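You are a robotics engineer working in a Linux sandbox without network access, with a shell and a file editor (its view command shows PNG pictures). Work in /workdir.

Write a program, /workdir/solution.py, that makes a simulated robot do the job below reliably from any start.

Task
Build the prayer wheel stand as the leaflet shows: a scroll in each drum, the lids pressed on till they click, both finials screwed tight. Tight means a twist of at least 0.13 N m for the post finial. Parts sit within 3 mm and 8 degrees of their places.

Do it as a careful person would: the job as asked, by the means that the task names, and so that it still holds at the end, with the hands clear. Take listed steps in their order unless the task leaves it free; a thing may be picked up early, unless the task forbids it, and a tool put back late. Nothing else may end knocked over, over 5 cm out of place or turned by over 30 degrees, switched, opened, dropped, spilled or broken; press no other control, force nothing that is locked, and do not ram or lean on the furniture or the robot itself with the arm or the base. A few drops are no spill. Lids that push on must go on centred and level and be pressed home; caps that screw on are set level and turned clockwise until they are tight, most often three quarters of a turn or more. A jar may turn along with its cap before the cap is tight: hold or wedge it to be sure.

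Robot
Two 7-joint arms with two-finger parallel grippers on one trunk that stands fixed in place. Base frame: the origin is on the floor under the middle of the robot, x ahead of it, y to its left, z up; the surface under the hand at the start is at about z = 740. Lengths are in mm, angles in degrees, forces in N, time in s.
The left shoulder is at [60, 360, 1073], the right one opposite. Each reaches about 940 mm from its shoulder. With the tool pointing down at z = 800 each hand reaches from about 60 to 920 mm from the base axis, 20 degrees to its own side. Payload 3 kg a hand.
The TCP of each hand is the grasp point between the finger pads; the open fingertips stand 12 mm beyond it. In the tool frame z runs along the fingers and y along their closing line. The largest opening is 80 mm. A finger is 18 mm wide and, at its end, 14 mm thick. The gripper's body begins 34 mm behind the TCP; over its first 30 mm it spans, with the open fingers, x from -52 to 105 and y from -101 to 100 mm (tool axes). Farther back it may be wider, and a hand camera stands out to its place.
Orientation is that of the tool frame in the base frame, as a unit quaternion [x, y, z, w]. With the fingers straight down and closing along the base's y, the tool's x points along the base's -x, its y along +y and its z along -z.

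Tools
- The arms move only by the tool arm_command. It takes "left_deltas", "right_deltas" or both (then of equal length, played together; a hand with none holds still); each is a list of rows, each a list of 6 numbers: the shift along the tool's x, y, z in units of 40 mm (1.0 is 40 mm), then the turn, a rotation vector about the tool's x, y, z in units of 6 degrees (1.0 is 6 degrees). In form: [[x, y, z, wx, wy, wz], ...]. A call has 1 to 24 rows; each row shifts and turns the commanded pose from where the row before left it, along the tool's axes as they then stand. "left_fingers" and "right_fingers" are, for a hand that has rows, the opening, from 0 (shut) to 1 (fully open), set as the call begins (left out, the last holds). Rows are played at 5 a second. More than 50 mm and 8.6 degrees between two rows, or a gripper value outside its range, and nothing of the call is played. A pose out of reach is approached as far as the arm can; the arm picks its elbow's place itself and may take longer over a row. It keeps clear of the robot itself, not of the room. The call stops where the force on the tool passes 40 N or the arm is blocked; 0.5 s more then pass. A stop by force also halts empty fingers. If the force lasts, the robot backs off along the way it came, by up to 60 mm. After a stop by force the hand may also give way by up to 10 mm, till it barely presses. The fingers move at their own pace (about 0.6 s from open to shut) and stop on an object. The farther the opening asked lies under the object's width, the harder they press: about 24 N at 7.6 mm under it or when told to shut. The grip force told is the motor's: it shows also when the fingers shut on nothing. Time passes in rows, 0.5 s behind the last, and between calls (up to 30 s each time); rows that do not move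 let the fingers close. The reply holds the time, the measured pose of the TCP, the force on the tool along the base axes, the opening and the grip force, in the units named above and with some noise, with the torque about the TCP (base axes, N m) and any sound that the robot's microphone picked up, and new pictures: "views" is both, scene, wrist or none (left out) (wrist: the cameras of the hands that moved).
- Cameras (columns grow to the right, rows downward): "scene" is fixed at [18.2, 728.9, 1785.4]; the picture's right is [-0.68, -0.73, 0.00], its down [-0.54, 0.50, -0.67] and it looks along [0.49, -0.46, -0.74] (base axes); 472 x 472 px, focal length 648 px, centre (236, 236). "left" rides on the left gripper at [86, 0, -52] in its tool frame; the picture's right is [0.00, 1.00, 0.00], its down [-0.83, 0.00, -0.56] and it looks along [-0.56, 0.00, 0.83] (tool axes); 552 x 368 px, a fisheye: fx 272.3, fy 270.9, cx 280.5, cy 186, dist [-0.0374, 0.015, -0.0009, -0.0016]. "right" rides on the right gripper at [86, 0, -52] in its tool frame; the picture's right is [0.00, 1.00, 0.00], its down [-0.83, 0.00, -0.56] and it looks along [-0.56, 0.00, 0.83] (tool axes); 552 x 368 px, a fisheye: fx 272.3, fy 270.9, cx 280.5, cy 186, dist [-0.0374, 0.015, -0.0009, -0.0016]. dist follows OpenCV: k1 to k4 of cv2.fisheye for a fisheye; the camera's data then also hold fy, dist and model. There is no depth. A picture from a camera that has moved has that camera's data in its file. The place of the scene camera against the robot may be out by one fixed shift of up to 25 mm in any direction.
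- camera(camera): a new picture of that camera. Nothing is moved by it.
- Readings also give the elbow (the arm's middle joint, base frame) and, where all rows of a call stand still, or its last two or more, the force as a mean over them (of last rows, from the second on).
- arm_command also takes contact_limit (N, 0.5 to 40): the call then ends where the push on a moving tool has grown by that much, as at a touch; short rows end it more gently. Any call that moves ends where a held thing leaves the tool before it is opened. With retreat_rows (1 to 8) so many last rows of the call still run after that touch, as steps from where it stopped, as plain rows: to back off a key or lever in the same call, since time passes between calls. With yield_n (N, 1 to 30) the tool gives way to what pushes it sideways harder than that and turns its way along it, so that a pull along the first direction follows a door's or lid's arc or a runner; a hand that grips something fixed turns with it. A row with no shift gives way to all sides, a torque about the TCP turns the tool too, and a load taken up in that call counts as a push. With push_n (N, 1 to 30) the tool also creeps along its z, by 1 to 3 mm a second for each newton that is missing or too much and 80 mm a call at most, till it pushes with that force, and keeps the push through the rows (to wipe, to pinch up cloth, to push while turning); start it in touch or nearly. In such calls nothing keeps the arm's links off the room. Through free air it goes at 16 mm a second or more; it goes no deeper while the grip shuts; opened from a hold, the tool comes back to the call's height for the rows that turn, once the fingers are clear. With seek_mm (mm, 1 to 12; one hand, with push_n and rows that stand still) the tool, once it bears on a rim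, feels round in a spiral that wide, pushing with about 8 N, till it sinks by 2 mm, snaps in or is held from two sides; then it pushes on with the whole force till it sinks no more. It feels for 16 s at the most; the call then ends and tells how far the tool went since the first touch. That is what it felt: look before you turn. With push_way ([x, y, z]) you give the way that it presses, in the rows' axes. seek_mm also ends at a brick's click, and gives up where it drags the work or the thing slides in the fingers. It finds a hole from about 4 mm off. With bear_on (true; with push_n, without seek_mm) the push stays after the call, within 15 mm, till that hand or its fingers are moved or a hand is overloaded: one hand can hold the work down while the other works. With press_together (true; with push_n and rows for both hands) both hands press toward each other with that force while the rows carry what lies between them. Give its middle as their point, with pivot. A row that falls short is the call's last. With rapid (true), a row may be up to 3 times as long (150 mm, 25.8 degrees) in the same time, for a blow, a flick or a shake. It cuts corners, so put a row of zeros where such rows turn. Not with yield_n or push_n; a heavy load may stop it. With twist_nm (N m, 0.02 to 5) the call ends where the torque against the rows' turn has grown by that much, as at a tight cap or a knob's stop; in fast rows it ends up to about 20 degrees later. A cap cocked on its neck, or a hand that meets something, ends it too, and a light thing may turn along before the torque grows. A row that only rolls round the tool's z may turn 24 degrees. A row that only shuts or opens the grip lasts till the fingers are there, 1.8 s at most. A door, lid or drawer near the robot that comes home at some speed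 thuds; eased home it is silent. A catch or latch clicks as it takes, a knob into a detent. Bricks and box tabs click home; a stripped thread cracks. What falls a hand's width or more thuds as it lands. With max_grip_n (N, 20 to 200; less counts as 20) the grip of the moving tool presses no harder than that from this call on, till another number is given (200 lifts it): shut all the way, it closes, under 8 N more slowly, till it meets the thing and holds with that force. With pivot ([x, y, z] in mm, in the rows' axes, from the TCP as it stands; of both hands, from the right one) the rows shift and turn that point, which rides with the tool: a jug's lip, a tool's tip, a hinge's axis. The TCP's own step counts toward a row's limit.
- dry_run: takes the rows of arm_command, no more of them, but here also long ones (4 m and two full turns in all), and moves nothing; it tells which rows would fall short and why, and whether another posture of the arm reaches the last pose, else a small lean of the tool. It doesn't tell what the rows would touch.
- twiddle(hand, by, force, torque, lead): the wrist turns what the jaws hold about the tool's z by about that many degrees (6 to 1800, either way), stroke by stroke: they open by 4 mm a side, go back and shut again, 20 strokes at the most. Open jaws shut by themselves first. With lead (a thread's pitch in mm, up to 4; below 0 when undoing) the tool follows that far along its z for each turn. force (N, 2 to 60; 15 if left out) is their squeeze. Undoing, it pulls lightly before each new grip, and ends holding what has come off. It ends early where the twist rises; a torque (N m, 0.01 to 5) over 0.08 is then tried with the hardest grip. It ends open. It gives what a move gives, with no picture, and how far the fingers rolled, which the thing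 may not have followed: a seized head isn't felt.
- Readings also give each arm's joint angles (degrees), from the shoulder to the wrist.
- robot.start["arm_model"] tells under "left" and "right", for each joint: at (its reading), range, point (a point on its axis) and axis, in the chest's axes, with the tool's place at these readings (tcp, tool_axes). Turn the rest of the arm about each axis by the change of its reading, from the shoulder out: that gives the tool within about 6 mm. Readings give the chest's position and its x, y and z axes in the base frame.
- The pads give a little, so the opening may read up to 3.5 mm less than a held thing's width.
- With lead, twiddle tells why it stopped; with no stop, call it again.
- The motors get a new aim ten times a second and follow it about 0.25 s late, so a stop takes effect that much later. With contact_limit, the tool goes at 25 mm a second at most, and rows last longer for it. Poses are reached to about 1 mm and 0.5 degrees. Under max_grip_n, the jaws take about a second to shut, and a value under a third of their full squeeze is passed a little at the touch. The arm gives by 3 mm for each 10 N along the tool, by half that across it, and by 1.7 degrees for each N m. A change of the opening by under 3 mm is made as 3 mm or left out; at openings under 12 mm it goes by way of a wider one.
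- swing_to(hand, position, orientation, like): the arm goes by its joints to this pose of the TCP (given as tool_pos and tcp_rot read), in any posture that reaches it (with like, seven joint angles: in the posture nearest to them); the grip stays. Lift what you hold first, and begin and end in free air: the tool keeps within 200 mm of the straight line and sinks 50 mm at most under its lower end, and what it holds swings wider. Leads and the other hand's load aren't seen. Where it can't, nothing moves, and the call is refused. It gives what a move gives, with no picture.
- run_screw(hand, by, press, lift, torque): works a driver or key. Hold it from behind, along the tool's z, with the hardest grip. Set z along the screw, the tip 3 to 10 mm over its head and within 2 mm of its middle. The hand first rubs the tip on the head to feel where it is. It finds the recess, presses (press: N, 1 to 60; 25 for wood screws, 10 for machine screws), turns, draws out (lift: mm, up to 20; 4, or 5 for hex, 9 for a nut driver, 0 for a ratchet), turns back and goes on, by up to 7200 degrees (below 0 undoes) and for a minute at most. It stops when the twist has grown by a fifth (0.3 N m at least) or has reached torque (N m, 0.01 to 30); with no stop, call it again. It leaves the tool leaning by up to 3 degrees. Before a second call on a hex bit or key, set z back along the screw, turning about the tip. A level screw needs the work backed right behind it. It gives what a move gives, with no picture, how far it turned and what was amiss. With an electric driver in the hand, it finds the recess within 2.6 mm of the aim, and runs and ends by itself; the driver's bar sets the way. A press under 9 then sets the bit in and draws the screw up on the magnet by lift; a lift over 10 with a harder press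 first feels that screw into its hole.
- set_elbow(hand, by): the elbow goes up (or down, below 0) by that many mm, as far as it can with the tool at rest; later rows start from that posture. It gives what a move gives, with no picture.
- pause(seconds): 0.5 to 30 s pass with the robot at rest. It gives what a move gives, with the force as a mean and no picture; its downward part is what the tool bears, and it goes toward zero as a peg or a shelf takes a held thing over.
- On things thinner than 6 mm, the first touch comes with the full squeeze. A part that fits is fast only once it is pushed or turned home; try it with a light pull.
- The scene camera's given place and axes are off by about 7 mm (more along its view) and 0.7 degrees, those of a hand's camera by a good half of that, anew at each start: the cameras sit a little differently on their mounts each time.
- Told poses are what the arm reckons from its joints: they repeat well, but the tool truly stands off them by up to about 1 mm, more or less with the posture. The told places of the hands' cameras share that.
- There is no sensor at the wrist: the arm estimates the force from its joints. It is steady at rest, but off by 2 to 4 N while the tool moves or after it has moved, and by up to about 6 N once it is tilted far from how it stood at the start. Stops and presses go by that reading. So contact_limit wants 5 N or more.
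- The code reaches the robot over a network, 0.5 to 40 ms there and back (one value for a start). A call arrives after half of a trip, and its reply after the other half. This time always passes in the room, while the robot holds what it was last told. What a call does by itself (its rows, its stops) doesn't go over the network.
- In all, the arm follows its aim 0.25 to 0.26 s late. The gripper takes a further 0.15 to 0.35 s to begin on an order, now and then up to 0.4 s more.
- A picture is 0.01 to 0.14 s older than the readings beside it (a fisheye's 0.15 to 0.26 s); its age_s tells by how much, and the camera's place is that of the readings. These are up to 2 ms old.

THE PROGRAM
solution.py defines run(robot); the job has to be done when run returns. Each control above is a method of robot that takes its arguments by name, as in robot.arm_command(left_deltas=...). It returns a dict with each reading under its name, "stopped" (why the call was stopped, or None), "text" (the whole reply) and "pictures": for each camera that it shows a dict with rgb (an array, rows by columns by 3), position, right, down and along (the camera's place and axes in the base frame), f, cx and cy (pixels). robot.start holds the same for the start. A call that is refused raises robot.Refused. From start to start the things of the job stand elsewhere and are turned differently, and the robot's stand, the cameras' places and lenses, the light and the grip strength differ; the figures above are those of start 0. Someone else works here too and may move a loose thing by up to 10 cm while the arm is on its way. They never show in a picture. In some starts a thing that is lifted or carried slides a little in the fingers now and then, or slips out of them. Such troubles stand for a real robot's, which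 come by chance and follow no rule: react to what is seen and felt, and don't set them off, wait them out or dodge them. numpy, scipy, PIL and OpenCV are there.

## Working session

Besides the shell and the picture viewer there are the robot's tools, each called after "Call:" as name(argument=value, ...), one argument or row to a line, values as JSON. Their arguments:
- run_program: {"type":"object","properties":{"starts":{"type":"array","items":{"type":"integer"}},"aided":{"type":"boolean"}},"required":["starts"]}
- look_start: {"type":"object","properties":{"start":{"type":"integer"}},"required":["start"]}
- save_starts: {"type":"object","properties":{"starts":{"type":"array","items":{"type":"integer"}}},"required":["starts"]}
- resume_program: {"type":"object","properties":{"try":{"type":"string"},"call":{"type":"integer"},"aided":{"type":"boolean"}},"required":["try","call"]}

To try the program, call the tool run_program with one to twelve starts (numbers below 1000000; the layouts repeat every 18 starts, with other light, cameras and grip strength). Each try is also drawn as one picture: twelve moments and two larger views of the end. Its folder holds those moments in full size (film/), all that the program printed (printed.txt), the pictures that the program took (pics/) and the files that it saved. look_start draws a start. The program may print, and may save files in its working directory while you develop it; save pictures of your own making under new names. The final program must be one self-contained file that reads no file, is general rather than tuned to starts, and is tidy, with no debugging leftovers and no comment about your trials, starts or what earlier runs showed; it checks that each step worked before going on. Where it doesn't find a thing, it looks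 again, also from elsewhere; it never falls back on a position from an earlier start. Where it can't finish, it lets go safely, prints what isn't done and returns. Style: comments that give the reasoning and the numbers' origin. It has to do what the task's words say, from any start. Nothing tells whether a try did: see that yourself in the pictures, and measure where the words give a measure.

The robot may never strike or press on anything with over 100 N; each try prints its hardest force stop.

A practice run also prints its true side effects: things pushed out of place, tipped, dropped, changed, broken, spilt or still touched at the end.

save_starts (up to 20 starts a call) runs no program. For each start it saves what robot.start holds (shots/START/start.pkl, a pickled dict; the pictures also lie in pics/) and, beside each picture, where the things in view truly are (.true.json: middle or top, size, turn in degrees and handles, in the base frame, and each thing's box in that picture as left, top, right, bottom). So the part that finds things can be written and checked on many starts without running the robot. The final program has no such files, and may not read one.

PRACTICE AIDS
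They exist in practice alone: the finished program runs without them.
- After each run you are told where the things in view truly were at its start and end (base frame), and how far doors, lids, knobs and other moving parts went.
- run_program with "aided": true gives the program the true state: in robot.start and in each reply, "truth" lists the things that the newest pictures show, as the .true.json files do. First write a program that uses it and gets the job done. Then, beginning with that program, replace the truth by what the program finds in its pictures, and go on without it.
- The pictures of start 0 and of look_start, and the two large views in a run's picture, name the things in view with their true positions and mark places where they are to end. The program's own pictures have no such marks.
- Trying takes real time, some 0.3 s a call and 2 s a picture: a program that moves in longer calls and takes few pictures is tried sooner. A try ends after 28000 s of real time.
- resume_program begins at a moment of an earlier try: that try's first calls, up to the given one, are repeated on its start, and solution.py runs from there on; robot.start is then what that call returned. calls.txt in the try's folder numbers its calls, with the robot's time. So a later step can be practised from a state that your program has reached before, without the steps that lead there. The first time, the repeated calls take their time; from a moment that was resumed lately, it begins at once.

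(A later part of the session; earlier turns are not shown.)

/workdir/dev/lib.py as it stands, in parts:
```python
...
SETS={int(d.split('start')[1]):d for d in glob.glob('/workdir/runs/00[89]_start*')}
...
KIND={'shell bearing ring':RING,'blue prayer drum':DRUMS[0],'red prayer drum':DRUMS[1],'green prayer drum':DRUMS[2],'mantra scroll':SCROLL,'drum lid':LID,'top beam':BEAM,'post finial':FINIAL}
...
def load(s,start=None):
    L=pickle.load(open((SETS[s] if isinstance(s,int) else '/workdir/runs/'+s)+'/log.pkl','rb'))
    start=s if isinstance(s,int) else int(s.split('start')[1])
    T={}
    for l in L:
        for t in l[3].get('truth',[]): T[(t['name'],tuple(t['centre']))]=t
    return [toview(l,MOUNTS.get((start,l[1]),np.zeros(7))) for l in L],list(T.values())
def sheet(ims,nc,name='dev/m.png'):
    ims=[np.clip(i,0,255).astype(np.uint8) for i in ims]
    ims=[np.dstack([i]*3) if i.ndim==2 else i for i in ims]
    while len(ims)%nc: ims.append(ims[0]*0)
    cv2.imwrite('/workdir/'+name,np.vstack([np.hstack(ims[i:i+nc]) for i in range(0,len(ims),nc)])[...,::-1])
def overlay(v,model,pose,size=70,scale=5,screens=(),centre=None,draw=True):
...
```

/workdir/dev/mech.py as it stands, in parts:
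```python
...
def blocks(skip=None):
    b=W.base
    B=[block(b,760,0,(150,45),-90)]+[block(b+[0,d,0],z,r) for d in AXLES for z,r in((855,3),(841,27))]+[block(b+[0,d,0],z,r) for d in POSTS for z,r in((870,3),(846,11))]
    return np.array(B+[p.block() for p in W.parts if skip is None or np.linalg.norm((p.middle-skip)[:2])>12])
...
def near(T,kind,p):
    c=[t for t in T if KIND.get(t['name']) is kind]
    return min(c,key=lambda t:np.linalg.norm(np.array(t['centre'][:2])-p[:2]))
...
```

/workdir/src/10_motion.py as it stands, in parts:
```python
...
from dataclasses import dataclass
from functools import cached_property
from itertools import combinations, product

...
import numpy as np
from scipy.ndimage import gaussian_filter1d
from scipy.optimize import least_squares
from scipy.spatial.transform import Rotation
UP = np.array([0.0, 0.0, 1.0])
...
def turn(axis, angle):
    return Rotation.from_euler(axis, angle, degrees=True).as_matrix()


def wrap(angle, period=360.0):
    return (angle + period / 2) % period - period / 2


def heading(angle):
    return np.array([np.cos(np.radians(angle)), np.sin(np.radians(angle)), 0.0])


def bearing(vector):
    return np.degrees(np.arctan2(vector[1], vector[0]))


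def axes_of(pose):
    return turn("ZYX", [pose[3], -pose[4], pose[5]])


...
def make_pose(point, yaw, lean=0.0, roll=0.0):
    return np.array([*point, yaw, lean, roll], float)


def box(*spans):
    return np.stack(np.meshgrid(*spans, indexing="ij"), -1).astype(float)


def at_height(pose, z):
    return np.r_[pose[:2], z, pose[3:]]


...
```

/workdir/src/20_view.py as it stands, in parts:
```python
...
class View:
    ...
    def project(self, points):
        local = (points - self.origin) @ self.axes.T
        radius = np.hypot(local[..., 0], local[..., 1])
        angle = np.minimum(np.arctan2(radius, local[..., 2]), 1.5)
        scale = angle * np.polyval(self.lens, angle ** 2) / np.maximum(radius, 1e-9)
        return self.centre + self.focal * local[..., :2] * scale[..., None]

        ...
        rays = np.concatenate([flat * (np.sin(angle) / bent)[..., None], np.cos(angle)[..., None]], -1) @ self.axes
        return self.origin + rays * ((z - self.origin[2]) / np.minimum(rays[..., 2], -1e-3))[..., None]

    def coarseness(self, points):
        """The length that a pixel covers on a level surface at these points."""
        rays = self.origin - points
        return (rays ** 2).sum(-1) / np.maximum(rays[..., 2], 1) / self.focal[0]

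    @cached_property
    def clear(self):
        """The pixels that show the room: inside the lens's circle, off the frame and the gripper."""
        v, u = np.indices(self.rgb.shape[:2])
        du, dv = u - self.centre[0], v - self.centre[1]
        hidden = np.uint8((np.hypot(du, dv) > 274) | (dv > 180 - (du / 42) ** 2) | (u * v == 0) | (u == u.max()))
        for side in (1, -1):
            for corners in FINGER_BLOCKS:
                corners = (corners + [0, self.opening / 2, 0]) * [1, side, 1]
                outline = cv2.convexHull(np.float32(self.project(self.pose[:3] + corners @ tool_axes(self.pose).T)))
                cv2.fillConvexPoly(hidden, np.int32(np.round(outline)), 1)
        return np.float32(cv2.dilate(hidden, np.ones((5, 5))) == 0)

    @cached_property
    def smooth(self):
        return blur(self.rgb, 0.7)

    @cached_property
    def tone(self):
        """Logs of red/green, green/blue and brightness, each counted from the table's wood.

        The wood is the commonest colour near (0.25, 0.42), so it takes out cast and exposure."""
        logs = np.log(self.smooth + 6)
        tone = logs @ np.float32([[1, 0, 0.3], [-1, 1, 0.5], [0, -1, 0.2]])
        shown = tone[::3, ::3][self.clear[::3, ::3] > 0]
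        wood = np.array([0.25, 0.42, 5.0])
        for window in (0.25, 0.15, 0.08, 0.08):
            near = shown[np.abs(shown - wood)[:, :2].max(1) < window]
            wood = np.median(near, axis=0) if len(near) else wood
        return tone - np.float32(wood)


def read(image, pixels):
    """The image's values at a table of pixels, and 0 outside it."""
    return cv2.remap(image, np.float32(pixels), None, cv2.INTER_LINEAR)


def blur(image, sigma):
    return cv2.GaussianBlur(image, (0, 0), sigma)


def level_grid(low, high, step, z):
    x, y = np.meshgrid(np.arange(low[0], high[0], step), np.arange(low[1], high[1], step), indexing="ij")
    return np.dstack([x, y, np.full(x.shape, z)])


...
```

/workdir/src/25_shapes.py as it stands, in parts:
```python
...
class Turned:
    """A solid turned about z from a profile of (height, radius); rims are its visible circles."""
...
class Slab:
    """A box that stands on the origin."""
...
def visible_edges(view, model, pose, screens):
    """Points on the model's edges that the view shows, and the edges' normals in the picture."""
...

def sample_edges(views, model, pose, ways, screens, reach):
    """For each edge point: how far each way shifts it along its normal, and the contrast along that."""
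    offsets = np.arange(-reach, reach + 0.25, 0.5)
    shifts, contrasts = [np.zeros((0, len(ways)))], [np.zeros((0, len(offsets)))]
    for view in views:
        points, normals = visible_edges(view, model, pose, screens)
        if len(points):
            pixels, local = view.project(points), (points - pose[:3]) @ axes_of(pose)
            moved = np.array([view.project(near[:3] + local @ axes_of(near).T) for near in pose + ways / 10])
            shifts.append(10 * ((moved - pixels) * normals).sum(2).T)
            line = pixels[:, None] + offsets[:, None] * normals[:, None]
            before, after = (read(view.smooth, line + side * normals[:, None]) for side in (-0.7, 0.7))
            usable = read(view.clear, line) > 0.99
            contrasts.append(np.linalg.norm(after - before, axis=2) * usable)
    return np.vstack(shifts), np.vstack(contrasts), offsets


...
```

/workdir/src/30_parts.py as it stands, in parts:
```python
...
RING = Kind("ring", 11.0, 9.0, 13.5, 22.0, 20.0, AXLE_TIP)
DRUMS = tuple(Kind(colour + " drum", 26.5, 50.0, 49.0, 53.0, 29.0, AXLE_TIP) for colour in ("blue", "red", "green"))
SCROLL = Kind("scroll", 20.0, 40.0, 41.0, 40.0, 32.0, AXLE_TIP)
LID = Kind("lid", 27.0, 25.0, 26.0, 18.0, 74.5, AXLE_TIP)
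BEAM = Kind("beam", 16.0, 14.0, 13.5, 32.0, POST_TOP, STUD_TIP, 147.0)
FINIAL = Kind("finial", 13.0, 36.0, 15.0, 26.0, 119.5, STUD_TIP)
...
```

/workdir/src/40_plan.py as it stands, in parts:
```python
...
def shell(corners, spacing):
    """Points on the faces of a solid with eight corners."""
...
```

View /workdir/dev/m.png

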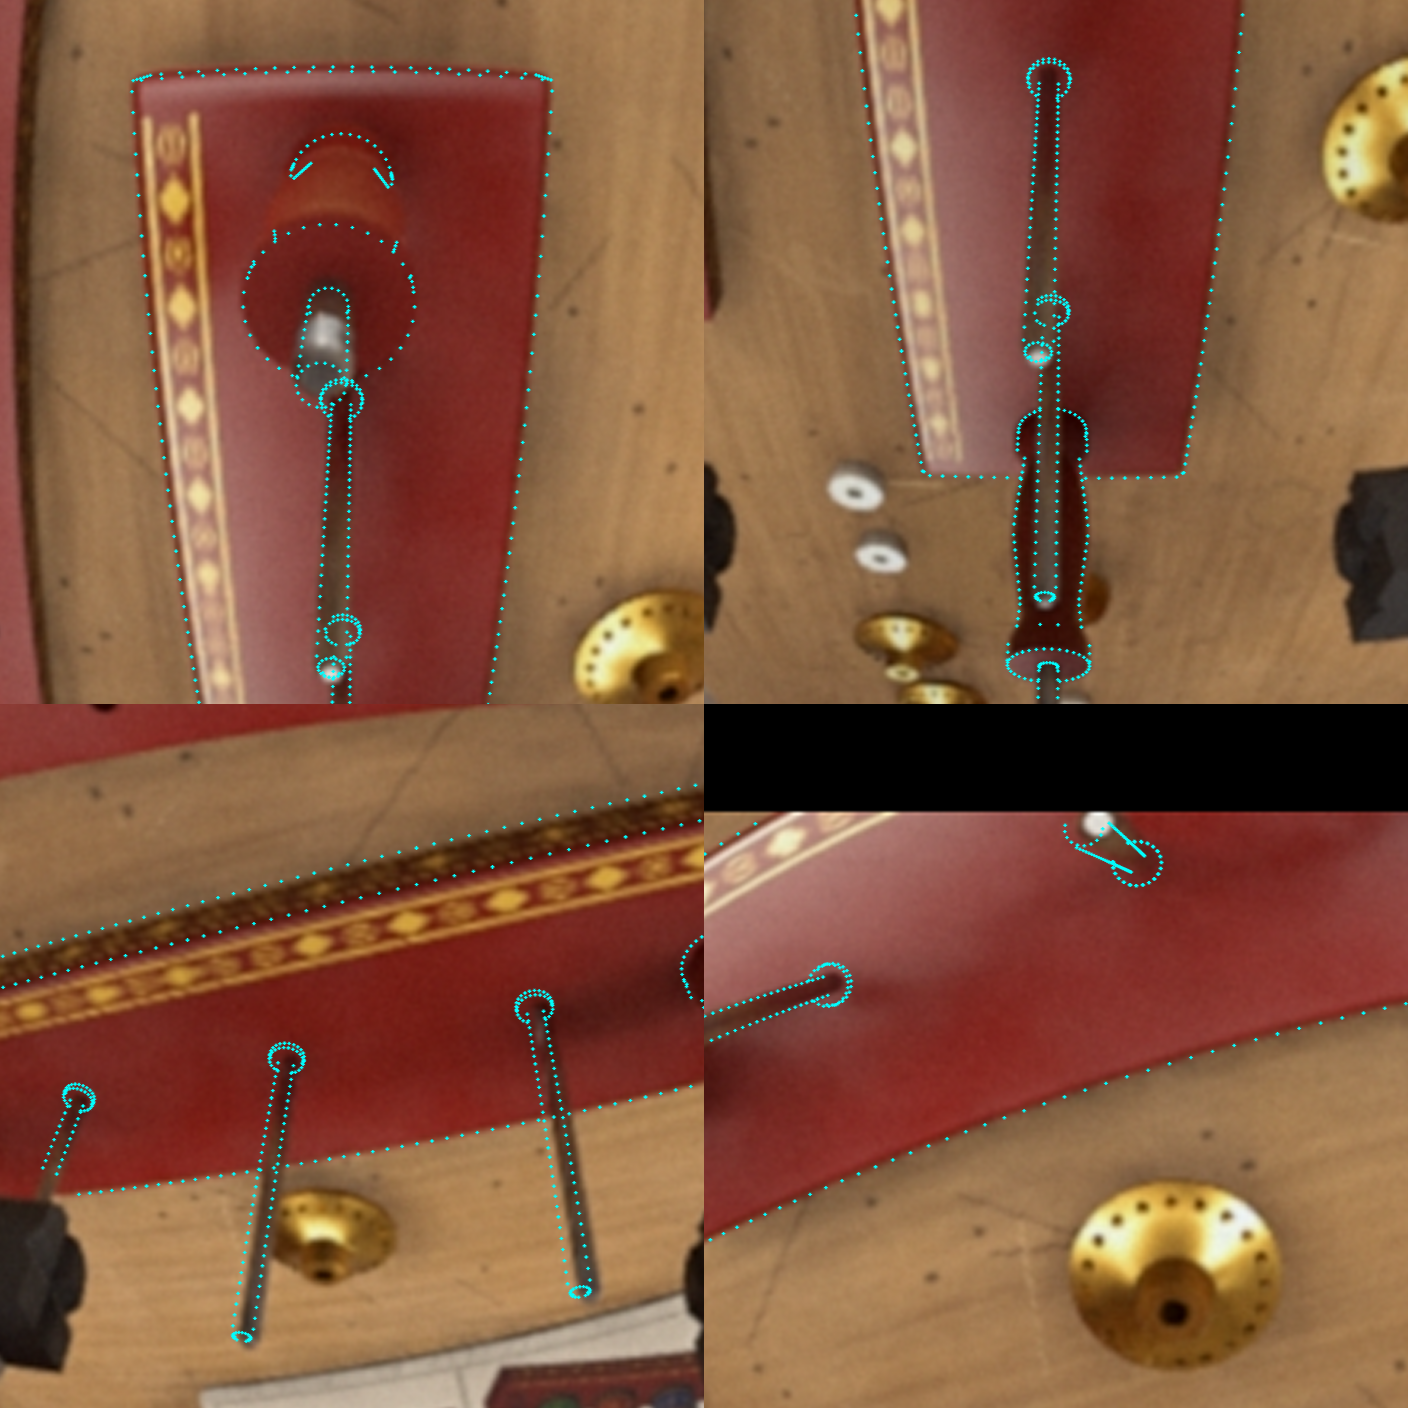

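```bash
cd /workdir; python3 - <<'E'
s=open('src/25_shapes.py').read()
a=s.index("def sample_edges")
s=s[:a]+'''def sample_edges(views, model, pose, ways, screens):
    """Per view: the edge points' pixels, their normals, and how far a step of each way shifts them."""
    for view in views:
        points, normals = visible_edges(view, model, pose, screens)
        if len(points) > 5:
            pixels, local = view.project(points), (points - pose[:3]) @ axes_of(pose)
            moved = np.array([view.project(near[:3] + local @ axes_of(near).T) for near in pose + ways / 10])
            yield view, pixels, normals, 10 * (moved - pixels).transpose(1, 0, 2)


def search(views, model, pose, ways, screens=()):
    """The pose, within one step of each way, whose edges lie on the most contrast; and that score."""
    samples = [(view, *(values[::len(values) // 200 + 1] for values in rest))
               for view, *rest in sample_edges(views, model, pose, ways, screens)]
    if not samples:
        return pose, 0.0
    leaders, dice = np.zeros((1, len(ways))), np.random.default_rng(0)
    for size, level in ((1, 2), (0.35, 1), (0.15, 1), (0.05, 0)):
        steps = dice.choice(leaders, 100 * len(ways) ** 2)
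        steps = np.clip(steps + size * dice.uniform(-1, 1, steps.shape), -1, 1)
        merits = []
        for view, pixels, normals, shifts in samples:
            products = read(view.contrast[level], pixels[:, None] + steps @ shifts)
            merits.append((products @ (normals[:, [0, 0, 1]] * normals[:, [0, 1, 1]] * [1, 2, 1])[..., None])[..., 0])
        scores = np.vstack(merits).mean(0)
        leaders = steps[np.argsort(-scores)[:25]]
    return pose + leaders[0] @ ways, scores.max()


def refine(views, model, pose, ways, screens=()):
    """Least squares on the nearest edges; gives the pose and the share of its edges that were found."""
    offsets, share = np.arange(-4, 4.1, 0.5), 0.0
    for slack in (1.5, 0.8, 0.6):
        slopes, contrasts = [], []
        for view, pixels, normals, shifts in sample_edges(views, model, pose, ways, screens):
            line = pixels[:, None] + offsets[:, None] * normals[:, None]
            before, after = (read(view.smooth, line + side * normals[:, None]) for side in (-0.7, 0.7))
            contrasts.append(np.linalg.norm(after - before, axis=2) * read(view.clear, line))
            slopes.append((shifts @ normals[..., None])[..., 0])
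        if not slopes:
            break
        slopes, contrasts = np.vstack(slopes), np.vstack(contrasts)
        peak = 1 + (contrasts * np.exp(-offsets ** 2 / 12))[:, 1:-1].argmax(1)
        left, top, right = (contrasts[np.arange(len(peak)), peak + i] for i in (-1, 0, 1))
        misses = offsets[peak] + 0.25 * np.clip((right - left) / np.maximum(2 * top - left - right, 1e-3), -2, 2)

        def residuals(step):
            return np.r_[np.sqrt(top / (top + 12)) * (slopes @ step - misses), 0.5 * step]

        step = least_squares(residuals, np.zeros(len(ways)), loss="cauchy", f_scale=slack).x
        pose, share = pose + step @ ways, np.mean((top > 6) & (np.abs(slopes @ step - misses) < 1.2))
    return pose, share
'''
open('src/25_shapes.py','w').write(s)
s=open('src/20_view.py').read()
s=s.replace('''    @cached_property
    def tone(self):''','''    @cached_property
    def contrast(self):
        """Products of the colour slopes (xx, xy, yy), levelled so that all clear edges count alike; in three blurs."""
        dv, du = np.gradient(self.smooth, axis=(0, 1))
        products = np.dstack([(du * du).sum(2), (du * dv).sum(2), (dv * dv).sum(2)])
        power = products[..., 0] + products[..., 2]
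        products *= (self.clear / (0.5 * power + 0.5 * blur(power, 1.5) + 40))[..., None]
        return [products, blur(products, 1.2), blur(products, 2.5)]

    @cached_property
    def tone(self):''')
open('src/20_view.py','w').write(s)
s=open('src/10_motion.py').read()
s=s.replace("from scipy.ndimage import gaussian_filter1d\n","")
open('src/10_motion.py','w').write(s)
E
python3 dev/t10.py
cat > dev/t12.py <<'E'
# fit the stand's dimensions
exec(open('/workdir/dev/lib.py').read())
class Lines:
    def __init__(s,*c): s.c=c
    def contains(s,p): return np.zeros(p.shape[:-1],bool)
    def curves(s,eye):
        for a,b in s.c: yield np.linspace(a,b,50)
data=[]
for s in sorted(SETS):
    V,T=load(s); b=[t for t in T if 'base' in t['name']][0]['centre']; p0=make_pose((*b[:2],740),-90)
    vs=[v for v in V if np.linalg.norm(v.origin-b)<300 and v.hand=='left']
    data.append((vs,p0))
def model(P):
    POST=Turned([(22,11),(30,11),(33,8.5),(60,11),(88,8),(P['pt']-8,P['pr']),(P['pt'],P['pr']),(P['pt']+.1,P['sr']),(P['st'],P['sr'])],[(P['pt'],P['pr']),(P['st'],P['sr'])])
    AX=Turned([(22,P['ar']),(P['at']-1,P['ar']),(P['at'],1)],[(P['at']-1,2)])
    return [(Slab(P['L'],P['W'],P['H']),O)]+[(POST,[d*P['pd'],0,0]) for d in (-1,1)]+[(AX,[d*P['ad'],0,0]) for d in (-1,0,1)]
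P=dict(L=300,W=90,H=21,pt=105.5,pr=10.8,sr=2.5,st=130,ar=2.25,at=115,pd=125,ad=72)
ways=np.diag([5,5,2.,2])@np.eye(6)[:4]
poses=[refine(vs,model(P),refine(vs,model(P),p0,ways)[0],ways)[0] for vs,p0 in data]
def score(P):
    m=model(P); tot=[]
    for (vs,_),p in zip(data,poses):
        for v in vs:
            pts,n=visible_edges(v,m,p,()); 
            if len(pts): J=read(v.contrast[0],v.project(pts)[None])[0]; tot.append((J*n[:,[0,0,1]]*n[:,[0,1,1]]*[1,2,1]).sum(1))
    return np.concatenate(tot).mean()
for rnd in range(2):
    for k in P:
        st={'L':1,'H':.7,'pt':.7,'st':.7,'at':.7,'W':.5}.get(k,.3)
        d=np.array([-2,-1,0,1,2])*st; sc=[score({**P,k:P[k]+x}) for x in d]; c=np.polyfit(d,sc,2)
        P[k]+=float(np.clip(-c[1]/2/c[0],d[0],d[-1])) if c[0]<0 else d[np.argmax(sc)]
    poses=[refine(vs,model(P),p,ways)[0] for (vs,_),p in zip(data,poses)]
    print({k:round(v,2) for k,v in P.items()},score(P)); print(np.array([(p-d[1])[:4] for p,d in zip(poses,data)]).T)
E
time python3 dev/t12.py
```

```text
ring [-0.   -3.56 -2.15] 0.83 0.62 0.11
blue drum [ 0.26  0.47 -0.28] 0.74 0.62 0.1
scroll [ 0.52  0.69 -0.98] 0.86 0.78 0.07
lid [-0.27  0.15 -0.62] 0.72 0.66 0.09
finial [ 0.35  1.   -0.83] 0.68 0.68 0.09
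{'L': 298.0, 'W': 89.0, 'H': 20.65, 'pt': 105.72, 'pr': 10.82, 'sr': 2.71, 'st': 129.44, 'ar': 2.54, 'at': np.float64(116.4), 'pd': 125.26, 'ad': 72.1} 0.8408338282985964
[[ 0.27  0.07 -0.03  0.79 -0.21  0.1   1.09 -0.04  0.08  0.92]
 [ 0.41 -0.69 -0.63  0.65  0.   -0.73  0.65 -0.43 -0.16 -0.2 ]
 [-0.13  0.51  0.99  0.79  0.01 -0.72  1.11  0.3  -0.27  1.11]
 [ 0.01 -0.05  0.01  0.05 -0.04 -0.07  0.01 -0.08 -0.05 -0.01]]
{'L': 298.39, 'W': 88.42, 'H': 20.62, 'pt': 105.69, 'pr': 10.82, 'sr': 2.72, 'st': 129.27, 'ar': 2.49, 'at': np.float64(116.45), 'pd': 125.28, 'ad': 72.11} 0.8428224402510622
[[ 0.32  0.13  0.02  0.83 -0.15  0.16  1.12  0.    0.11  0.97]
 [ 0.4  -0.7  -0.64  0.62 -0.   -0.76  0.65 -0.43 -0.14 -0.2 ]
 [-0.19  0.58  1.04  0.84  0.01 -0.72  1.15  0.31 -0.17  1.14]
 [ 0.   -0.06  0.01  0.05 -0.05 -0.08  0.01 -0.08 -0.06 -0.02]]
real	0m50.435s
user	0m49.543s
sys	0m1.028s
```

```bash
cd /workdir; cat > dev/t13.py <<'E'
exec(open('/workdir/dev/lib.py').read())
m=[(Turned([(0,11),(9,11)],[(0,11),(9,11),(9,3)]),O)]
V,T=load('012_start0'); ims=[]
for v in V:
    if v.tag in('pre ring','at ring'):
        t=[t for t in v.truth if KIND.get(t['name']) is RING]; t=min(t,key=lambda t:np.linalg.norm(t['centre']-v.pose[:3]))
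        p0=make_pose((*t['centre'][:2],740),0); ways=np.diag([5,5.])@np.eye(6)[:2]
        p,sc=search([v],m,p0,ways); p,sh=refine([v],m,p,ways); print(v.tag,v.hand,v.pose,t['centre'],(p-p0)[:2],sc,sh)
        ims.append(overlay(v,m,p,None))
sheet(ims,6)
E
python3 dev/t13.py
```

```text
pre ring left [624.8  -29.   804.1  -94.46  -0.     0.  ] [624.0, -29.0, 744.0] [0.04 0.11] 0.9405113754661772 0.6951219512195121
at ring left [625.3  -29.   753.5  -94.46  -0.     0.  ] [624.0, -29.0, 744.0] [ 0.61 -0.88] 0.7676591437769635 0.524390243902439
pre ring left [627.3  -77.3  803.7   37.2    0.18  -0.18] [627.0, -77.0, 744.0] [-0.34  1.  ] 0.9333367253223122 0.7317073170731707
at ring left [627.4  -77.3  753.6   37.2    0.18  -0.18] [627.0, -77.0, 744.0] [-0.23  0.5 ] 0.7660104493257958 0.7073170731707317
pre ring right [ 710.2  -243.1   803.9    10.1     0.11   -0.01] [710.0, -243.0, 744.0] [-0.93  0.1 ] 0.984861735153552 0.8395061728395061
at ring right [ 709.9  -243.2   753.7    10.1     0.11   -0.01] [710.0, -243.0, 744.0] [-0.75  0.44] 0.6792077348031482 0.6049382716049383
```

View /workdir/dev/m.png

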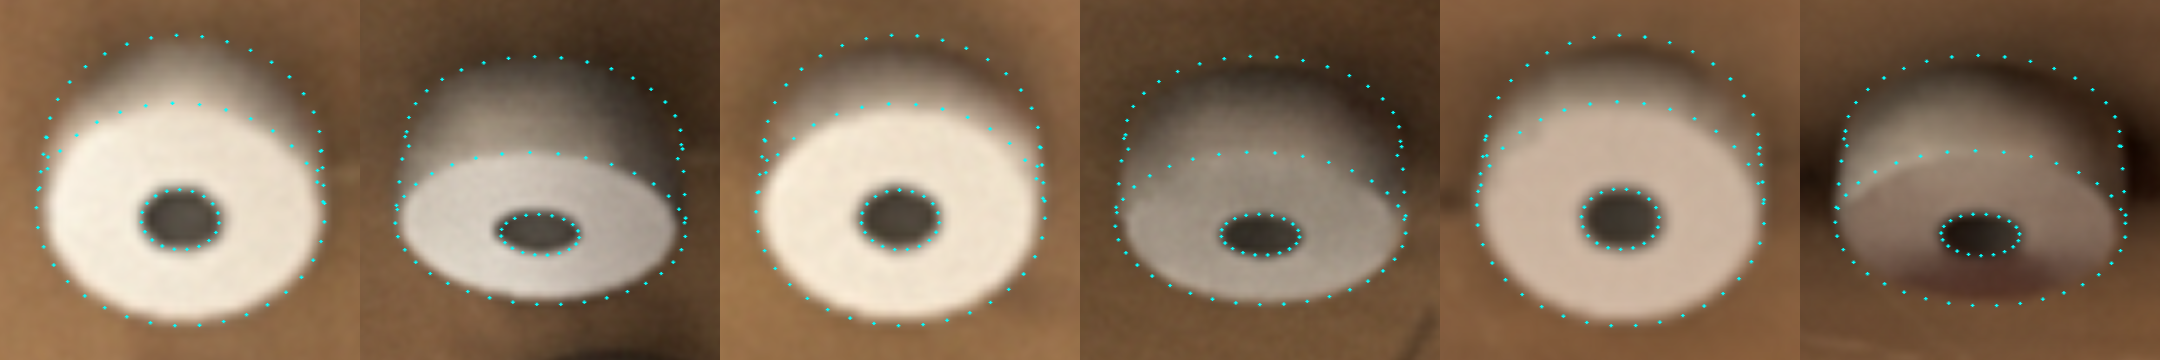

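```bash
cd /workdir; cat > dev/t14.py <<'E'
exec(open('/workdir/dev/lib.py').read())
DS=[load(s) for s in sorted(SETS)]
EX=[load(s) for s in ('012_start0','015_start0','016_start0')]
def collect(kinds):
    data=[]
    for V,T in DS:
        for t in T:
            k=KIND.get(t['name'])
            if k not in kinds: continue
            vs=sorted([v for v in V if v.coarseness(np.array(t['centre']))<1.1 and read(v.clear,v.project(np.array([[t['centre']]])))[0,0]>0],key=lambda v:np.linalg.norm(v.origin-t['centre']))[:4]
            if len(vs)>=2 and k is not FINIAL: data.append((vs,make_pose((*t['centre'][:2],740),t['yaw'])))
    data=data[:14]
    for V,T in EX:
        for i,v in enumerate(V):
            if v.tag.startswith('at ') and 'lean' not in v.tag and 'end' not in v.tag:
                t=min([t for t in v.truth if t['name'] in KIND],key=lambda t:np.linalg.norm(t['centre']-v.pose[:3]))
                if KIND[t['name']] in kinds and t['tilt']<10: data.append((V[i-1:i+1],make_pose((*t['centre'][:2],740),t['yaw'])))
    return data
def tune(kinds,P,model,nw=3):
    data=collect(kinds); ways=np.diag([2,2,1.,1][:nw])@np.eye(6)[:nw]
    poses=[d[1] for d in data]
    def score(P):
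        m=model(P); tot=[]
        for (vs,_),p in zip(data,poses):
            for v in vs:
                pts,n=visible_edges(v,m,p,())
                if len(pts): J=read(v.contrast[0],v.project(pts)[None])[0]; tot.append((J*n[:,[0,0,1]]*n[:,[0,1,1]]*[1,2,1]).sum(1))
        return np.concatenate(tot).mean()
    for rnd in range(3):
        poses=[refine(vs,model(P),search(vs,model(P),p0,ways)[0],ways)[0] for vs,p0 in data]
        for k in P:
            d=np.array([-2,-1,0,1,2])*0.25; sc=[score({**P,k:P[k]+x}) for x in d]; c=np.polyfit(d,sc,2)
            P[k]+=float(np.clip(-c[1]/2/c[0],d[0],d[-1]) if c[0]<0 else d[np.argmax(sc)])
    E=np.array([(p-d[1])[:3] for p,d in zip(poses,data)])
    print(kinds[0].name,len(data),{k:round(v,2) for k,v in P.items()},round(score(P),3),'mean',E.mean(0),'sd',E.std(0),'max',abs(E).max(0),flush=True)
tune([RING],dict(R=10.6,H=9,r=3.2,R0=10.6),lambda P:[(Turned([(0,P['R0']),(P['H'],P['R'])],[(0,P['R0']),(P['H'],P['R']),(P['H'],P['r'])]),O)])
tune(DRUMS,dict(R=26.5,H=50,r=22.7,R0=26.5,Rm=26.3),lambda P:[(Turned([(0,P['R0']),(25,P['Rm']),(P['H'],P['R'])],[(0,P['R0']),(P['H'],P['R']),(P['H'],P['r'])]),O)])
tune([SCROLL],dict(R=19.6,H=40,r=3.5,R0=19.6,hb=20),lambda P:[(Turned([(0,P['R0']),(P['H'],P['R'])],[(0,P['R0']),(P['H'],P['R']),(P['H'],P['r'])]),O)])
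tune([LID],dict(R=26.8,h1=5,h2=8,rk=8.8,H=25,r=3.3,hk=15),lambda P:[(Turned([(0,22.5),(P['h1']-.1,22.5),(P['h1'],P['R']),(P['h2'],P['R']),(P['hk'],P['rk']),(P['H'],P['rk'])],[(P['h1'],P['R']),(P['h2'],P['R']),(P['hk'],P['rk']),(P['H'],P['rk']),(P['H'],P['r'])]),O)])
tune([FINIAL],dict(R0=12.5,R=12.8,h1=13.5,hn=18,rn=6.5,hb=23.5,rb=8.7,hc=28,rc=4,H=36),lambda P:[(Turned([(0,P['R0']),(P['h1'],P['R']),(P['hn'],P['rn']),(P['hb'],P['rb']),(P['hc'],P['rc']),(P['H'],0.8)],[(0,P['R0']),(P['h1'],P['R']),(P['hb'],P['rb'])]),O)])
tune([BEAM],dict(L=294,W=32,H=14,r=3.6,d1=72,d2=125),lambda P:[(Slab(P['L'],P['W'],P['H']),O)]+[(Turned([(0,0),(1,0)],[(P['H'],P['r'])]),[d,0,0]) for d in (0,P['d1'],-P['d1'],P['d2'],-P['d2'])],4)
E
time python3 dev/t14.py
```

```text
ring 17 {'R': 10.64, 'H': 8.84, 'r': 3.07, 'R0': 9.1} 1.128 mean [-0.04  0.33  0.22] sd [0.73 0.45 0.62] max [1.54 1.2  1.75]
blue drum 17 {'R': 26.52, 'H': 50.03, 'r': 23.45, 'R0': 26.49, 'Rm': 24.8} 0.903 mean [ 0.19  0.09 -0.07] sd [0.38 0.69 0.3 ] max [0.9  1.21 0.68]
scroll 17 {'R': 19.66, 'H': 40.01, 'r': 3.95, 'R0': 19.64, 'hb': 20.0} 1.031 mean [ 0.18  0.34 -0.  ] sd [0.61 0.75 0.37] max [1.55 1.38 0.75]
lid 15 {'R': 27.02, 'h1': 6.5, 'h2': 7.83, 'rk': 7.57, 'H': 25.45, 'r': 3.55, 'hk': 13.5} 0.934 mean [-0.09  0.08 -0.14] sd [0.48 0.53 0.75] max [0.87 1.01 1.28]
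finial 2 {'R0': 11.75, 'R': 13.03, 'h1': 13.42, 'hn': 19.25, 'rn': 6.44, 'hb': 23.36, 'rb': 9.0, 'hc': 27.87, 'rc': 4.25, 'H': 36.73} 0.806 mean [ 0.1   0.77 -0.27] sd [0.13 0.31 0.38] max [0.23 1.08 0.64]
beam 10 {'L': 294.02, 'W': 31.87, 'H': 14.07, 'r': 3.94, 'd1': 72.01, 'd2': 125.07} 1.077 mean [0.21 0.22 0.02] sd [0.51 0.67 0.48] max [0.93 1.31 0.89]
real	0m31.064s
user	0m29.044s
sys	0m3.347s
```

```bash
cd /workdir
cat > src/30_parts.py <<'E'


# ---------------------------------------------------------------- the kit

@dataclass(eq=False)
class Kind:
    """A kind of part. Heights count from its foot; all sizes were measured on the kit by camera."""
    name: str
    model: list
    size: tuple  # half length, half width, height
    face: tuple  # what shows it from above: colour, height, and the gap to where that colour has ended
    tips: float  # height of the fingertips in a grip from above
    width: float  # what the fingers close on
    seat: float  # height of its foot over the table in the finished stand
    pin: float  # height of the tip of the pin that it goes over
    rests: tuple = ()  # leans at which it can lie on its side

    @cached_property
    def hull(self):
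        length, width, height = self.size
        return shell(box((-length, length), (-width, width), (0, height)), 12)

    @property
    def long(self):
        return self.size[0] > self.size[1]

    def foot_height(self, lean):
        """How high the foot's middle is when the part touches the table at this lean."""
        if self.long:
            return self.size[0] * abs(np.sin(np.radians(lean)))
        height, radius = self.model[0][0].profile.T
        return np.max(radius * abs(np.sin(np.radians(lean))) - height * np.cos(np.radians(lean)))


def turned(profile, rims, along=(0.0,)):
    return [(Turned(profile, rims), np.array([x, 0.0, 0.0])) for x in along]


AXLE_TIP, STUD_TIP, POST_TOP, BASE_TOP = 116.0, 129.5, 105.7, 21.0
AXLES, POSTS = (-72.0, 0.0, 72.0), (-125.0, 125.0)  # along the base, left to right as the leaflet draws it
# The base's edges are rounded, so its outline is a little inside its 300 by 90 mm.
STAND = [(Slab(298.4, 88.5, 20.6), np.zeros(3))] + turned(
    [(22, 2.5), (115, 2.5), (AXLE_TIP, 1)], [(115.3, 2)], AXLES) + turned(
    [(22, 11), (30, 11), (33, 8.5), (60, 11), (88, 8), (98, 10.8), (POST_TOP, 10.8), (105.8, 2.7), (STUD_TIP, 2.7)],
    [(POST_TOP, 10.8), (STUD_TIP, 2.7)], POSTS)

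RING = Kind("ring", turned([(0, 10.6), (9, 10.7)], [(9, 10.7), (9, 3.1)]),
            (11, 11, 9), ("white", 9, 3), 1.5, 21, 22, AXLE_TIP)
DRUMS = tuple(Kind(colour + " drum", turned([(0, 26.4), (50, 26.4)], [(0, 26.5), (50, 26.5), (50, 23.4)]),
                   (26.5, 26.5, 50), ("copper", 49, 4), 33, 53, 31, AXLE_TIP, (90,))
              for colour in ("blue", "red", "green"))
SCROLL = Kind("scroll", turned([(0, 19.7), (40, 19.7)], [(0, 19.7), (40, 19.7), (40, 3.9)]),
              (20, 20, 40), ("white", 40, 3), 25, 39, 35, AXLE_TIP, (90,))
LID = Kind("lid", turned([(0, 22.5), (5.5, 22.5), (5.6, 27), (7.8, 27), (14.5, 8.8), (25.4, 8.8)],
                         [(7.5, 27), (25.4, 8.6), (25.4, 3.5)]),
           (27, 27, 25), ("gold", 9, 3), 15, 18, 76, AXLE_TIP)
BEAM = Kind("beam", [(Slab(294, 32, 14), np.zeros(3))] + turned([(0, 0)], [(14, 4)], AXLES + POSTS),
            (147, 16, 14), ("lacquer", 14, 3), 1.5, 32, POST_TOP, STUD_TIP)
FINIAL = Kind("finial", turned([(0, 12.3), (13.4, 13), (18.8, 6.4), (23.4, 9), (27.9, 4.2), (36.5, 0.8)],
                               [(0, 12.3), (13.4, 13), (23.4, 9)]),
              (13, 13, 36), ("gold", 12, 9), 2.5, 25, 119.7, STUD_TIP, (90, 112))

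# The leaflet's steps 2 to 7: which part goes where along the base.
STEPS = ([(RING, at) for at in AXLES] + list(zip(DRUMS, AXLES)) + [(SCROLL, at) for at in AXLES]
         + [(LID, at) for at in AXLES] + [(BEAM, 0.0)] + [(FINIAL, at) for at in POSTS])


@dataclass(eq=False)
class Part:
    """A part and the pose of its foot."""
    kind: Kind
    pose: np.ndarray

    @property
    def lying(self):
        return abs(self.pose[4]) > 45

    def point(self, height):
        return self.pose[:3] + axes_of(self.pose)[:, 2] * height

    @property
    def middle(self):
        return self.point(self.kind.size[2] / 2)

    @property
    def hull(self):
        return self.pose[:3] + self.kind.hull @ axes_of(self.pose).T

    @property
    def block(self):
        length, width, height = self.kind.size
        top = self.hull[:, 2].max()
        if self.lying or self.kind.long:
            return block(self.middle, top, 0, (height / 2 if self.lying else length, width), self.pose[3])
        return block(self.middle, top, width)
E
cat > src/50_find.py <<'E'


# ---------------------------------------------------------------- finding things

class TableMap:
    """Views laid over each other on levels above the table, in cells of 2 mm."""

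    def __init__(self, views, table, low, high):
        self.views, self.table = views, table
        self.grid = level_grid(low, high, 2.0, table)
        self.wood, self.seen = self.colour("wood", 0)

    def colour(self, name, height):
        """The share of the views, the sharper ones counting more, that show this colour at each cell."""
        grid, total, weights = self.grid + height * UP, 0.0, 1e-6
        for view in self.views:
            pixels, coarseness = view.project(grid), view.coarseness(grid)
            weight = read(view.clear, pixels) * np.maximum(3.5 - coarseness, 0) ** 2 / coarseness
            total, weights = total + weight * read(view.colours[name], pixels), weights + weight
        return np.float32(total / weights), weights > 0.05

    def gaps(self, blocks):
        """Each cell's distance from the nearest of the blocks."""
        cells = (self.grid * [1, 1, 0]).reshape(-1, 3)
        return reduce(np.minimum, (gaps(cells, np.array([one]))[:, 0] for one in blocks),
                      np.full(len(cells), 999.0)).reshape(self.wood.shape)

    def match(self, image, half, radius, margin, yaws):
        """For each cell: how well a footprint there is filled and bordered, and at which yaw."""
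        span = 2 * int(np.hypot(*half) + radius + margin + 8) // 2 * 2
        cells = level_grid((-span // 2, -span // 2), (span // 2 + 1, span // 2 + 1), 2.0, 0.0)
        scores = []
        for yaw in yaws:
            gap = gaps(cells.reshape(-1, 3), block((0, 0), 0, radius, half, yaw)[None]).reshape(cells.shape[:2])
            inside, border = gap == 0, (gap > margin) & (gap < margin + 6)
            scores.append(cv2.filter2D(image, -1, inside / inside.sum() - border / border.sum()))
        return np.max(scores, axis=0), np.asarray(yaws)[np.argmax(scores, axis=0)]

    def peaks(self, scores, yaws, least, apart):
        """Yields the poses of the peaks, the best first."""
        scores = scores.copy()
        while scores.max() > least:
            cell = np.unravel_index(scores.argmax(), scores.shape)
            yield make_pose(self.grid[cell], yaws[cell])
            scores[np.linalg.norm(self.grid - self.grid[cell], axis=2) < apart] = 0

    def views_of(self, point, count=4):
        shown = [view for view in self.views if read(view.clear, view.project(point[None, None]))[0, 0] > 0]
        return sorted(shown, key=lambda view: view.coarseness(point))[:count]

    def stand(self):
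        scores, yaws = self.match(self.colour("lacquer", BASE_TOP)[0], (148, 43), 0, 4, range(-180, 0, 5))
        for pose in self.peaks(scores, yaws, 0.4, 100):
            pose, share = fit(self.views_of(pose[:3], 6), STAND, pose, ways(pose, 8, 8, 1.5, 4))
            if share > 0.35:
                # The leaflet draws the gold stripe in front, which tells the left end from the right.
                gold = self.colour("gold", BASE_TOP)[0]
                sides = [gold[self.gaps([block(pose[:3] + side * heading(pose[3] - 90), 0, 0, (135, 6), pose[3])]) == 0]
                         for side in (36, -36)]
                return pose + [0, 0, 0, 180 * (sides[1].sum() > sides[0].sum()), 0, 0]
        return None

    def leaflet(self):
        """The leaflet as a stair of blocks. It is 437 mm wide and leans back by 28 degrees."""
        paper = np.maximum(self.colour("white", 0)[0], self.colour("lacquer", 0)[0])
        scores, yaws = self.match(np.where(self.seen, paper / 2 + (1 - self.wood) / 2, 0.5),
                                  (40, 218), 0, 3, range(-24, 25, 3))
        scores *= np.roll(blur(self.wood, 10), 40, axis=0) > 0.4  # it has table before it, unlike the floor
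        for pose in self.peaks(scores, yaws, 0.3, 999):
            return [block(pose[:3] + (depth - 35) * heading(pose[3]), self.table + (depth + 10) / np.tan(np.radians(28)),
                          0, (5, 222), pose[3]) for depth in range(0, 150, 10)]
        return []

    def parts(self, kinds, blocks):
        """Up to one part for each of these kinds, outside the blocks."""
        found = []
        on_table = blur(self.wood, 20) > 0.25
        for sort in (BEAM,), DRUMS, (SCROLL,), (LID,), (FINIAL,), (RING,):  # large ones hide small ghosts
            wanted, kind = [kind for kind in kinds if kind in sort], sort[0]
            if not wanted:
                continue
            (length, width, _), (colour, height, margin) = kind.size, kind.face
            footprint = ((length, width), 0, margin, range(-180, 0, 4)) if kind.long else ((0, 0), width - 1, margin, [0])
            scores, yaws = self.match(self.colour(colour, height)[0], *footprint)
            scores *= on_table & (self.gaps(blocks + [part.block for part in found]) > 0.7 * width)
            for pose in islice(self.peaks(scores, yaws, 0.35, length + width), len(wanted) + 3):
                views = self.views_of(pose[:3])
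                part = identify(views, kind, pose)
                if part and sort is DRUMS:
                    part.kind = drum_colour(self.views, part)
                if part and part.kind in wanted:
                    wanted.remove(part.kind)
                    found.append(part)
                if not wanted:
                    break
        return found


def ways(pose, along, across, up, yaw=0.0, lean=0.0):
    """The steps that a fit may take from a pose; those of size 0 are left out."""
    steps = np.diag([along, across, up, yaw, lean, 0.0])
    steps[:, :3] = steps[:, :3] @ turn("z", pose[3]).T
    return steps[steps.any(axis=1)]


def fit(views, model, pose, steps, screens=()):
    return refine(views, model, search(views, model, pose, steps, screens)[0], steps, screens)


def resting(kind, middle, yaw, lean, table):
    pose = make_pose(at_height(middle, table + kind.foot_height(lean)), yaw, lean)
    pose[:2] -= axes_of(pose)[:2, 2] * 0.35 * kind.size[2]
    return pose


def identify(views, kind, spot):
    """The part that a blob of colour at this spot is. A finial shows the same blob however it lies."""
    poses = [spot]
    if kind is FINIAL:
        poses += [resting(kind, spot[:3], yaw, lean, spot[2]) for lean in kind.rests for yaw in range(0, 360, 30)]
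        poses = [max((search(views[:3], kind.model, pose, ways(pose, 6, 6, 0, 18 * (pose[4] > 0)))
                      for pose in poses), key=lambda result: result[1])[0]]
    return measure(views, Part(kind, poses[0]), 6)


def measure(views, part, span, screens=()):
    """The part fitted anew within that span of its pose, or None if the views don't show it there."""
    turning = 4 if part.kind.long else 2 * span if part.lying else 0
    pose, share = fit(views, part.kind.model, part.pose, ways(part.pose, span, span, 0.8, turning), screens)
    part = Part(part.kind, pose)
    return part if share > 0.3 and covered(views, part) > 0.55 else None


def covered(views, part):
    """The share of the part's face, or of its body if it lies, that has the colour it should have."""
    (length, width, _), (colour, height, _) = part.kind.size, part.kind.face
    angles = np.linspace(0, 2 * np.pi, 24)
    points = np.c_[0.7 * length * np.cos(angles), 0.7 * width * np.sin(angles), np.full(24, height)]
    points = (part.pose[:3] + points @ axes_of(part.pose).T)[None]
    shown = right = 1e-6
    for view in views:
        pixels = view.project(points)
        clear = read(view.clear, pixels)
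        shown, right = shown + clear.sum(), right + (clear * read(view.colours[colour], pixels)).sum()
    return right / shown


def drum_colour(views, drum):
    """Votes on the band round the drum's middle, where that faces a camera."""
    votes, axes = np.zeros(3), axes_of(drum.pose)
    normals = np.array([heading(angle) for angle in range(0, 360, 10) for _ in range(3)]) @ axes.T
    points = drum.pose[:3] + 26 * normals + np.resize([19, 25, 31], len(normals))[:, None] * axes[:, 2]
    for view in views:
        rays, pixels = view.origin - points, view.project(points[None])
        red, yellow, light = read(view.tone, pixels)[0].T
        facing = (rays * normals).sum(1) > 0.3 * np.linalg.norm(rays, axis=1)
        usable = facing & (read(view.clear, pixels)[0] > 0.99) & (view.coarseness(points) < 3) & (light < -0.4)
        votes += [(usable & band).sum() for band in
                  ((yellow < -0.2) & (red < 0.15), (yellow > 0.1) & (red > 0.4), (yellow > 0.15) & (red < -0.08))]
    return DRUMS[votes.argmax()] if votes.max() > 4 else None
E
python3 - <<'E'
s=open('src/20_view.py').read()
s=s.replace('''        return tone - np.float32(wood)
''','''        return tone - np.float32(wood)

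    @cached_property
    def colours(self):
        """Masks of the kit's colours; the bounds lie midway between their measured tones."""
        red, yellow, light = self.tone.transpose(2, 0, 1)
        masks = {"wood": (np.abs(red) < 0.08) & (np.abs(yellow) < 0.12),
                 "white": (red < -0.11) & (yellow < -0.12) & (light > -0.6),
                 "lacquer": (red > -0.06) & (yellow < -0.1),
                 "gold": (red > -0.35) & (red < 0.42) & (yellow > 0.15),
                 "copper": (red > 0.3) & (yellow > -0.08)}
        return {name: np.float32(mask) for name, mask in masks.items()}
''')
open('src/20_view.py','w').write(s)
s=open('src/10_motion.py').read()
s=s.replace("import cached_property","import cached_property, reduce").replace("combinations, product","combinations, islice, product")
open('src/10_motion.py','w').write(s)
E
cat > dev/t15.py <<'E'
exec(open('/workdir/dev/lib.py').read())
for s in eval(sys.argv[1]):
    V,T=load(s); V=[v for v in V if v.tag=='survey']; t0=time.time()
    M=TableMap(V,740.3,(340,-560),(1060,840))
    st=M.stand(); lf=M.leaflet(); t1=time.time()
    P=M.parts([k for k,_ in STEPS],lf+[block(st,760,0,(150,45),st[3])])
    b=[t for t in T if 'base' in t['name']][0]; l=[t for t in T if 'leaf' in t['name']]
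    print(s,'stand',(st-[*b['centre'][:2],740,-90,0,0])[:4],'leaf',lf[0][:2],round(bearing(lf[0][2:4])),[(t['centre'],t['yaw']) for t in l[:1]],'n',len(P),round(t1-t0,1),round(time.time()-t1,1))
    out=[]
    for p in P:
        c=[t for t in T if KIND.get(t['name']) is p.kind]; t=min(c,key=lambda t:np.linalg.norm(t['centre']-p.middle)); e=np.linalg.norm((t['centre']-p.middle)[:2])
        out.append(f'{p.kind.name[:3]} {e:.1f}'+(f'({wrap(p.pose[3]+180-t["yaw"]):.0f},{p.pose[4]:.0f})' if p.kind is FINIAL else f'({wrap(p.pose[3]-t["yaw"],180):.1f})' if p.kind is BEAM else ''))
    print('   ',' '.join(out))
E
python3 dev/t15.py "sorted(SETS)"
```

```text
0 stand [-0.13  0.43 -0.27 -0.02] leaf [903.19 216.34] 6 [] n 15 3.0 4.8
    bea 0.6(-0.3) gre 0.7 blu 0.1 red 0.9 scr 1.3 scr 0.8 scr 0.9 lid 0.6 lid 0.2 lid 1.1 fin 0.4(-1,90) fin 1.0(-9,90) rin 0.9 rin 0.9 rin 0.3
1 stand [ 0.14 -0.82  0.79 -0.02] leaf [923.76 249.28] -12 [] n 15 2.8 5.4
    bea 0.5(0.3) gre 1.1 red 1.1 blu 0.5 scr 1.3 scr 1.1 scr 0.4 lid 1.6 lid 415.4 lid 0.4 fin 0.8(-0,90) fin 1.2(-9,90) rin 1.5 rin 0.1 rin 1.4
4 stand [ 0.15 -0.77  0.51 -0.01] leaf [925.76 176.72] 12 [] n 15 2.7 4.7
    bea 1.1(0.4) blu 0.9 gre 0.5 red 0.7 scr 1.2 scr 1.2 scr 0.9 lid 1.3 lid 0.5 lid 0.9 fin 0.5(12,90) fin 2.0(0,90) rin 2.9 rin 1.6 rin 0.9
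7 stand [0.63 0.68 0.87 0.01] leaf [937.05 163.83] -3 [([1025.0, 154.0, 873.0], -91.0)] n 15 2.8 4.8
    bea 1.0(-0.1) blu 1.1 red 1.4 gre 1.0 scr 1.0 scr 0.4 scr 1.3 lid 0.3 lid 1.0 lid 0.4 fin 0.6(1,90) fin 0.4(-13,90) rin 0.8 rin 1.0 rin 1.7
8 stand [-0.15 -0.27  0.26 -0.04] leaf [927.76 180.72] 12 [] n 15 2.7 4.7
    bea 0.8(0.2) gre 0.5 blu 0.4 red 0.3 scr 0.6 scr 0.8 scr 0.7 lid 0.2 lid 0.4 lid 0.7 fin 0.4(0,90) fin 408.3(112,112) rin 1.0 rin 0.5 rin 0.4
10 stand [-0.17 -0.74  0.81 -0.03] leaf [861.76 141.28] -12 [([952.0, 127.0, 873.0], -103.0)] n 15 2.7 4.6
    bea 0.2(-0.5) blu 0.5 gre 0.5 red 0.6 scr 0.3 scr 0.6 scr 0.9 lid 0.7 lid 1.1 lid 0.9 fin 0.3(-0,90) fin 0.7(-2,90) rin 0.2 rin 1.4 rin 1.6
11 stand [ 1.    0.82  1.05 -0.01] leaf [869. 238.] 0 [([955.0, 230.0, 873.0], -90.0)] n 15 2.8 5.3
    bea 1.8(0.3) gre 1.5 blu 1.6 red 1.4 scr 2.2 scr 1.8 scr 1.1 lid 0.9 lid 0.5 lid 1.1 fin 1.5(-0,90) fin 2.1(7,90) rin 1.2 rin 1.6 rin 0.5
13 stand [-0.14 -0.54  0.11 -0.06] leaf [961.19 154.34] 6 [([1049.0, 163.0, 873.0], -84.0)] n 15 2.9 5.0
    bea 0.6(-0.5) blu 1.1 gre 0.4 red 0.9 scr 0.3 scr 0.6 scr 0.9 lid 0.4 lid 0.6 lid 0.1 fin 1.1(1,90) fin 0.6(1,90) rin 0.5 rin 0.7 rin 0.2
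14 stand [-0.69  0.27  0.18 -0.06] leaf [853.  64.] 0 [([943.0, 62.0, 873.0], -91.0)] n 15 2.8 5.5
    bea 0.7(-0.3) blu 0.6 red 0.7 gre 0.8 scr 0.5 scr 0.4 scr 1.0 lid 1.3 lid 1.6 lid 1.5 fin 1.6(1,90) fin 393.5(85,112) rin 1.1 rin 1.1 rin 1.6
16 stand [ 0.31 -0.02  1.03 -0.01] leaf [837.05  25.83] -3 [([926.0, 25.0, 873.0], -92.0)] n 15 2.7 4.7
    bea 0.5(-0.4) blu 1.0 gre 1.1 red 0.6 scr 0.9 scr 0.8 scr 0.8 lid 0.6 lid 0.6 lid 885.3 fin 0.2(2,90) fin 435.3(-93,112) rin 0.4 rin 0.5 rin 0.4
```

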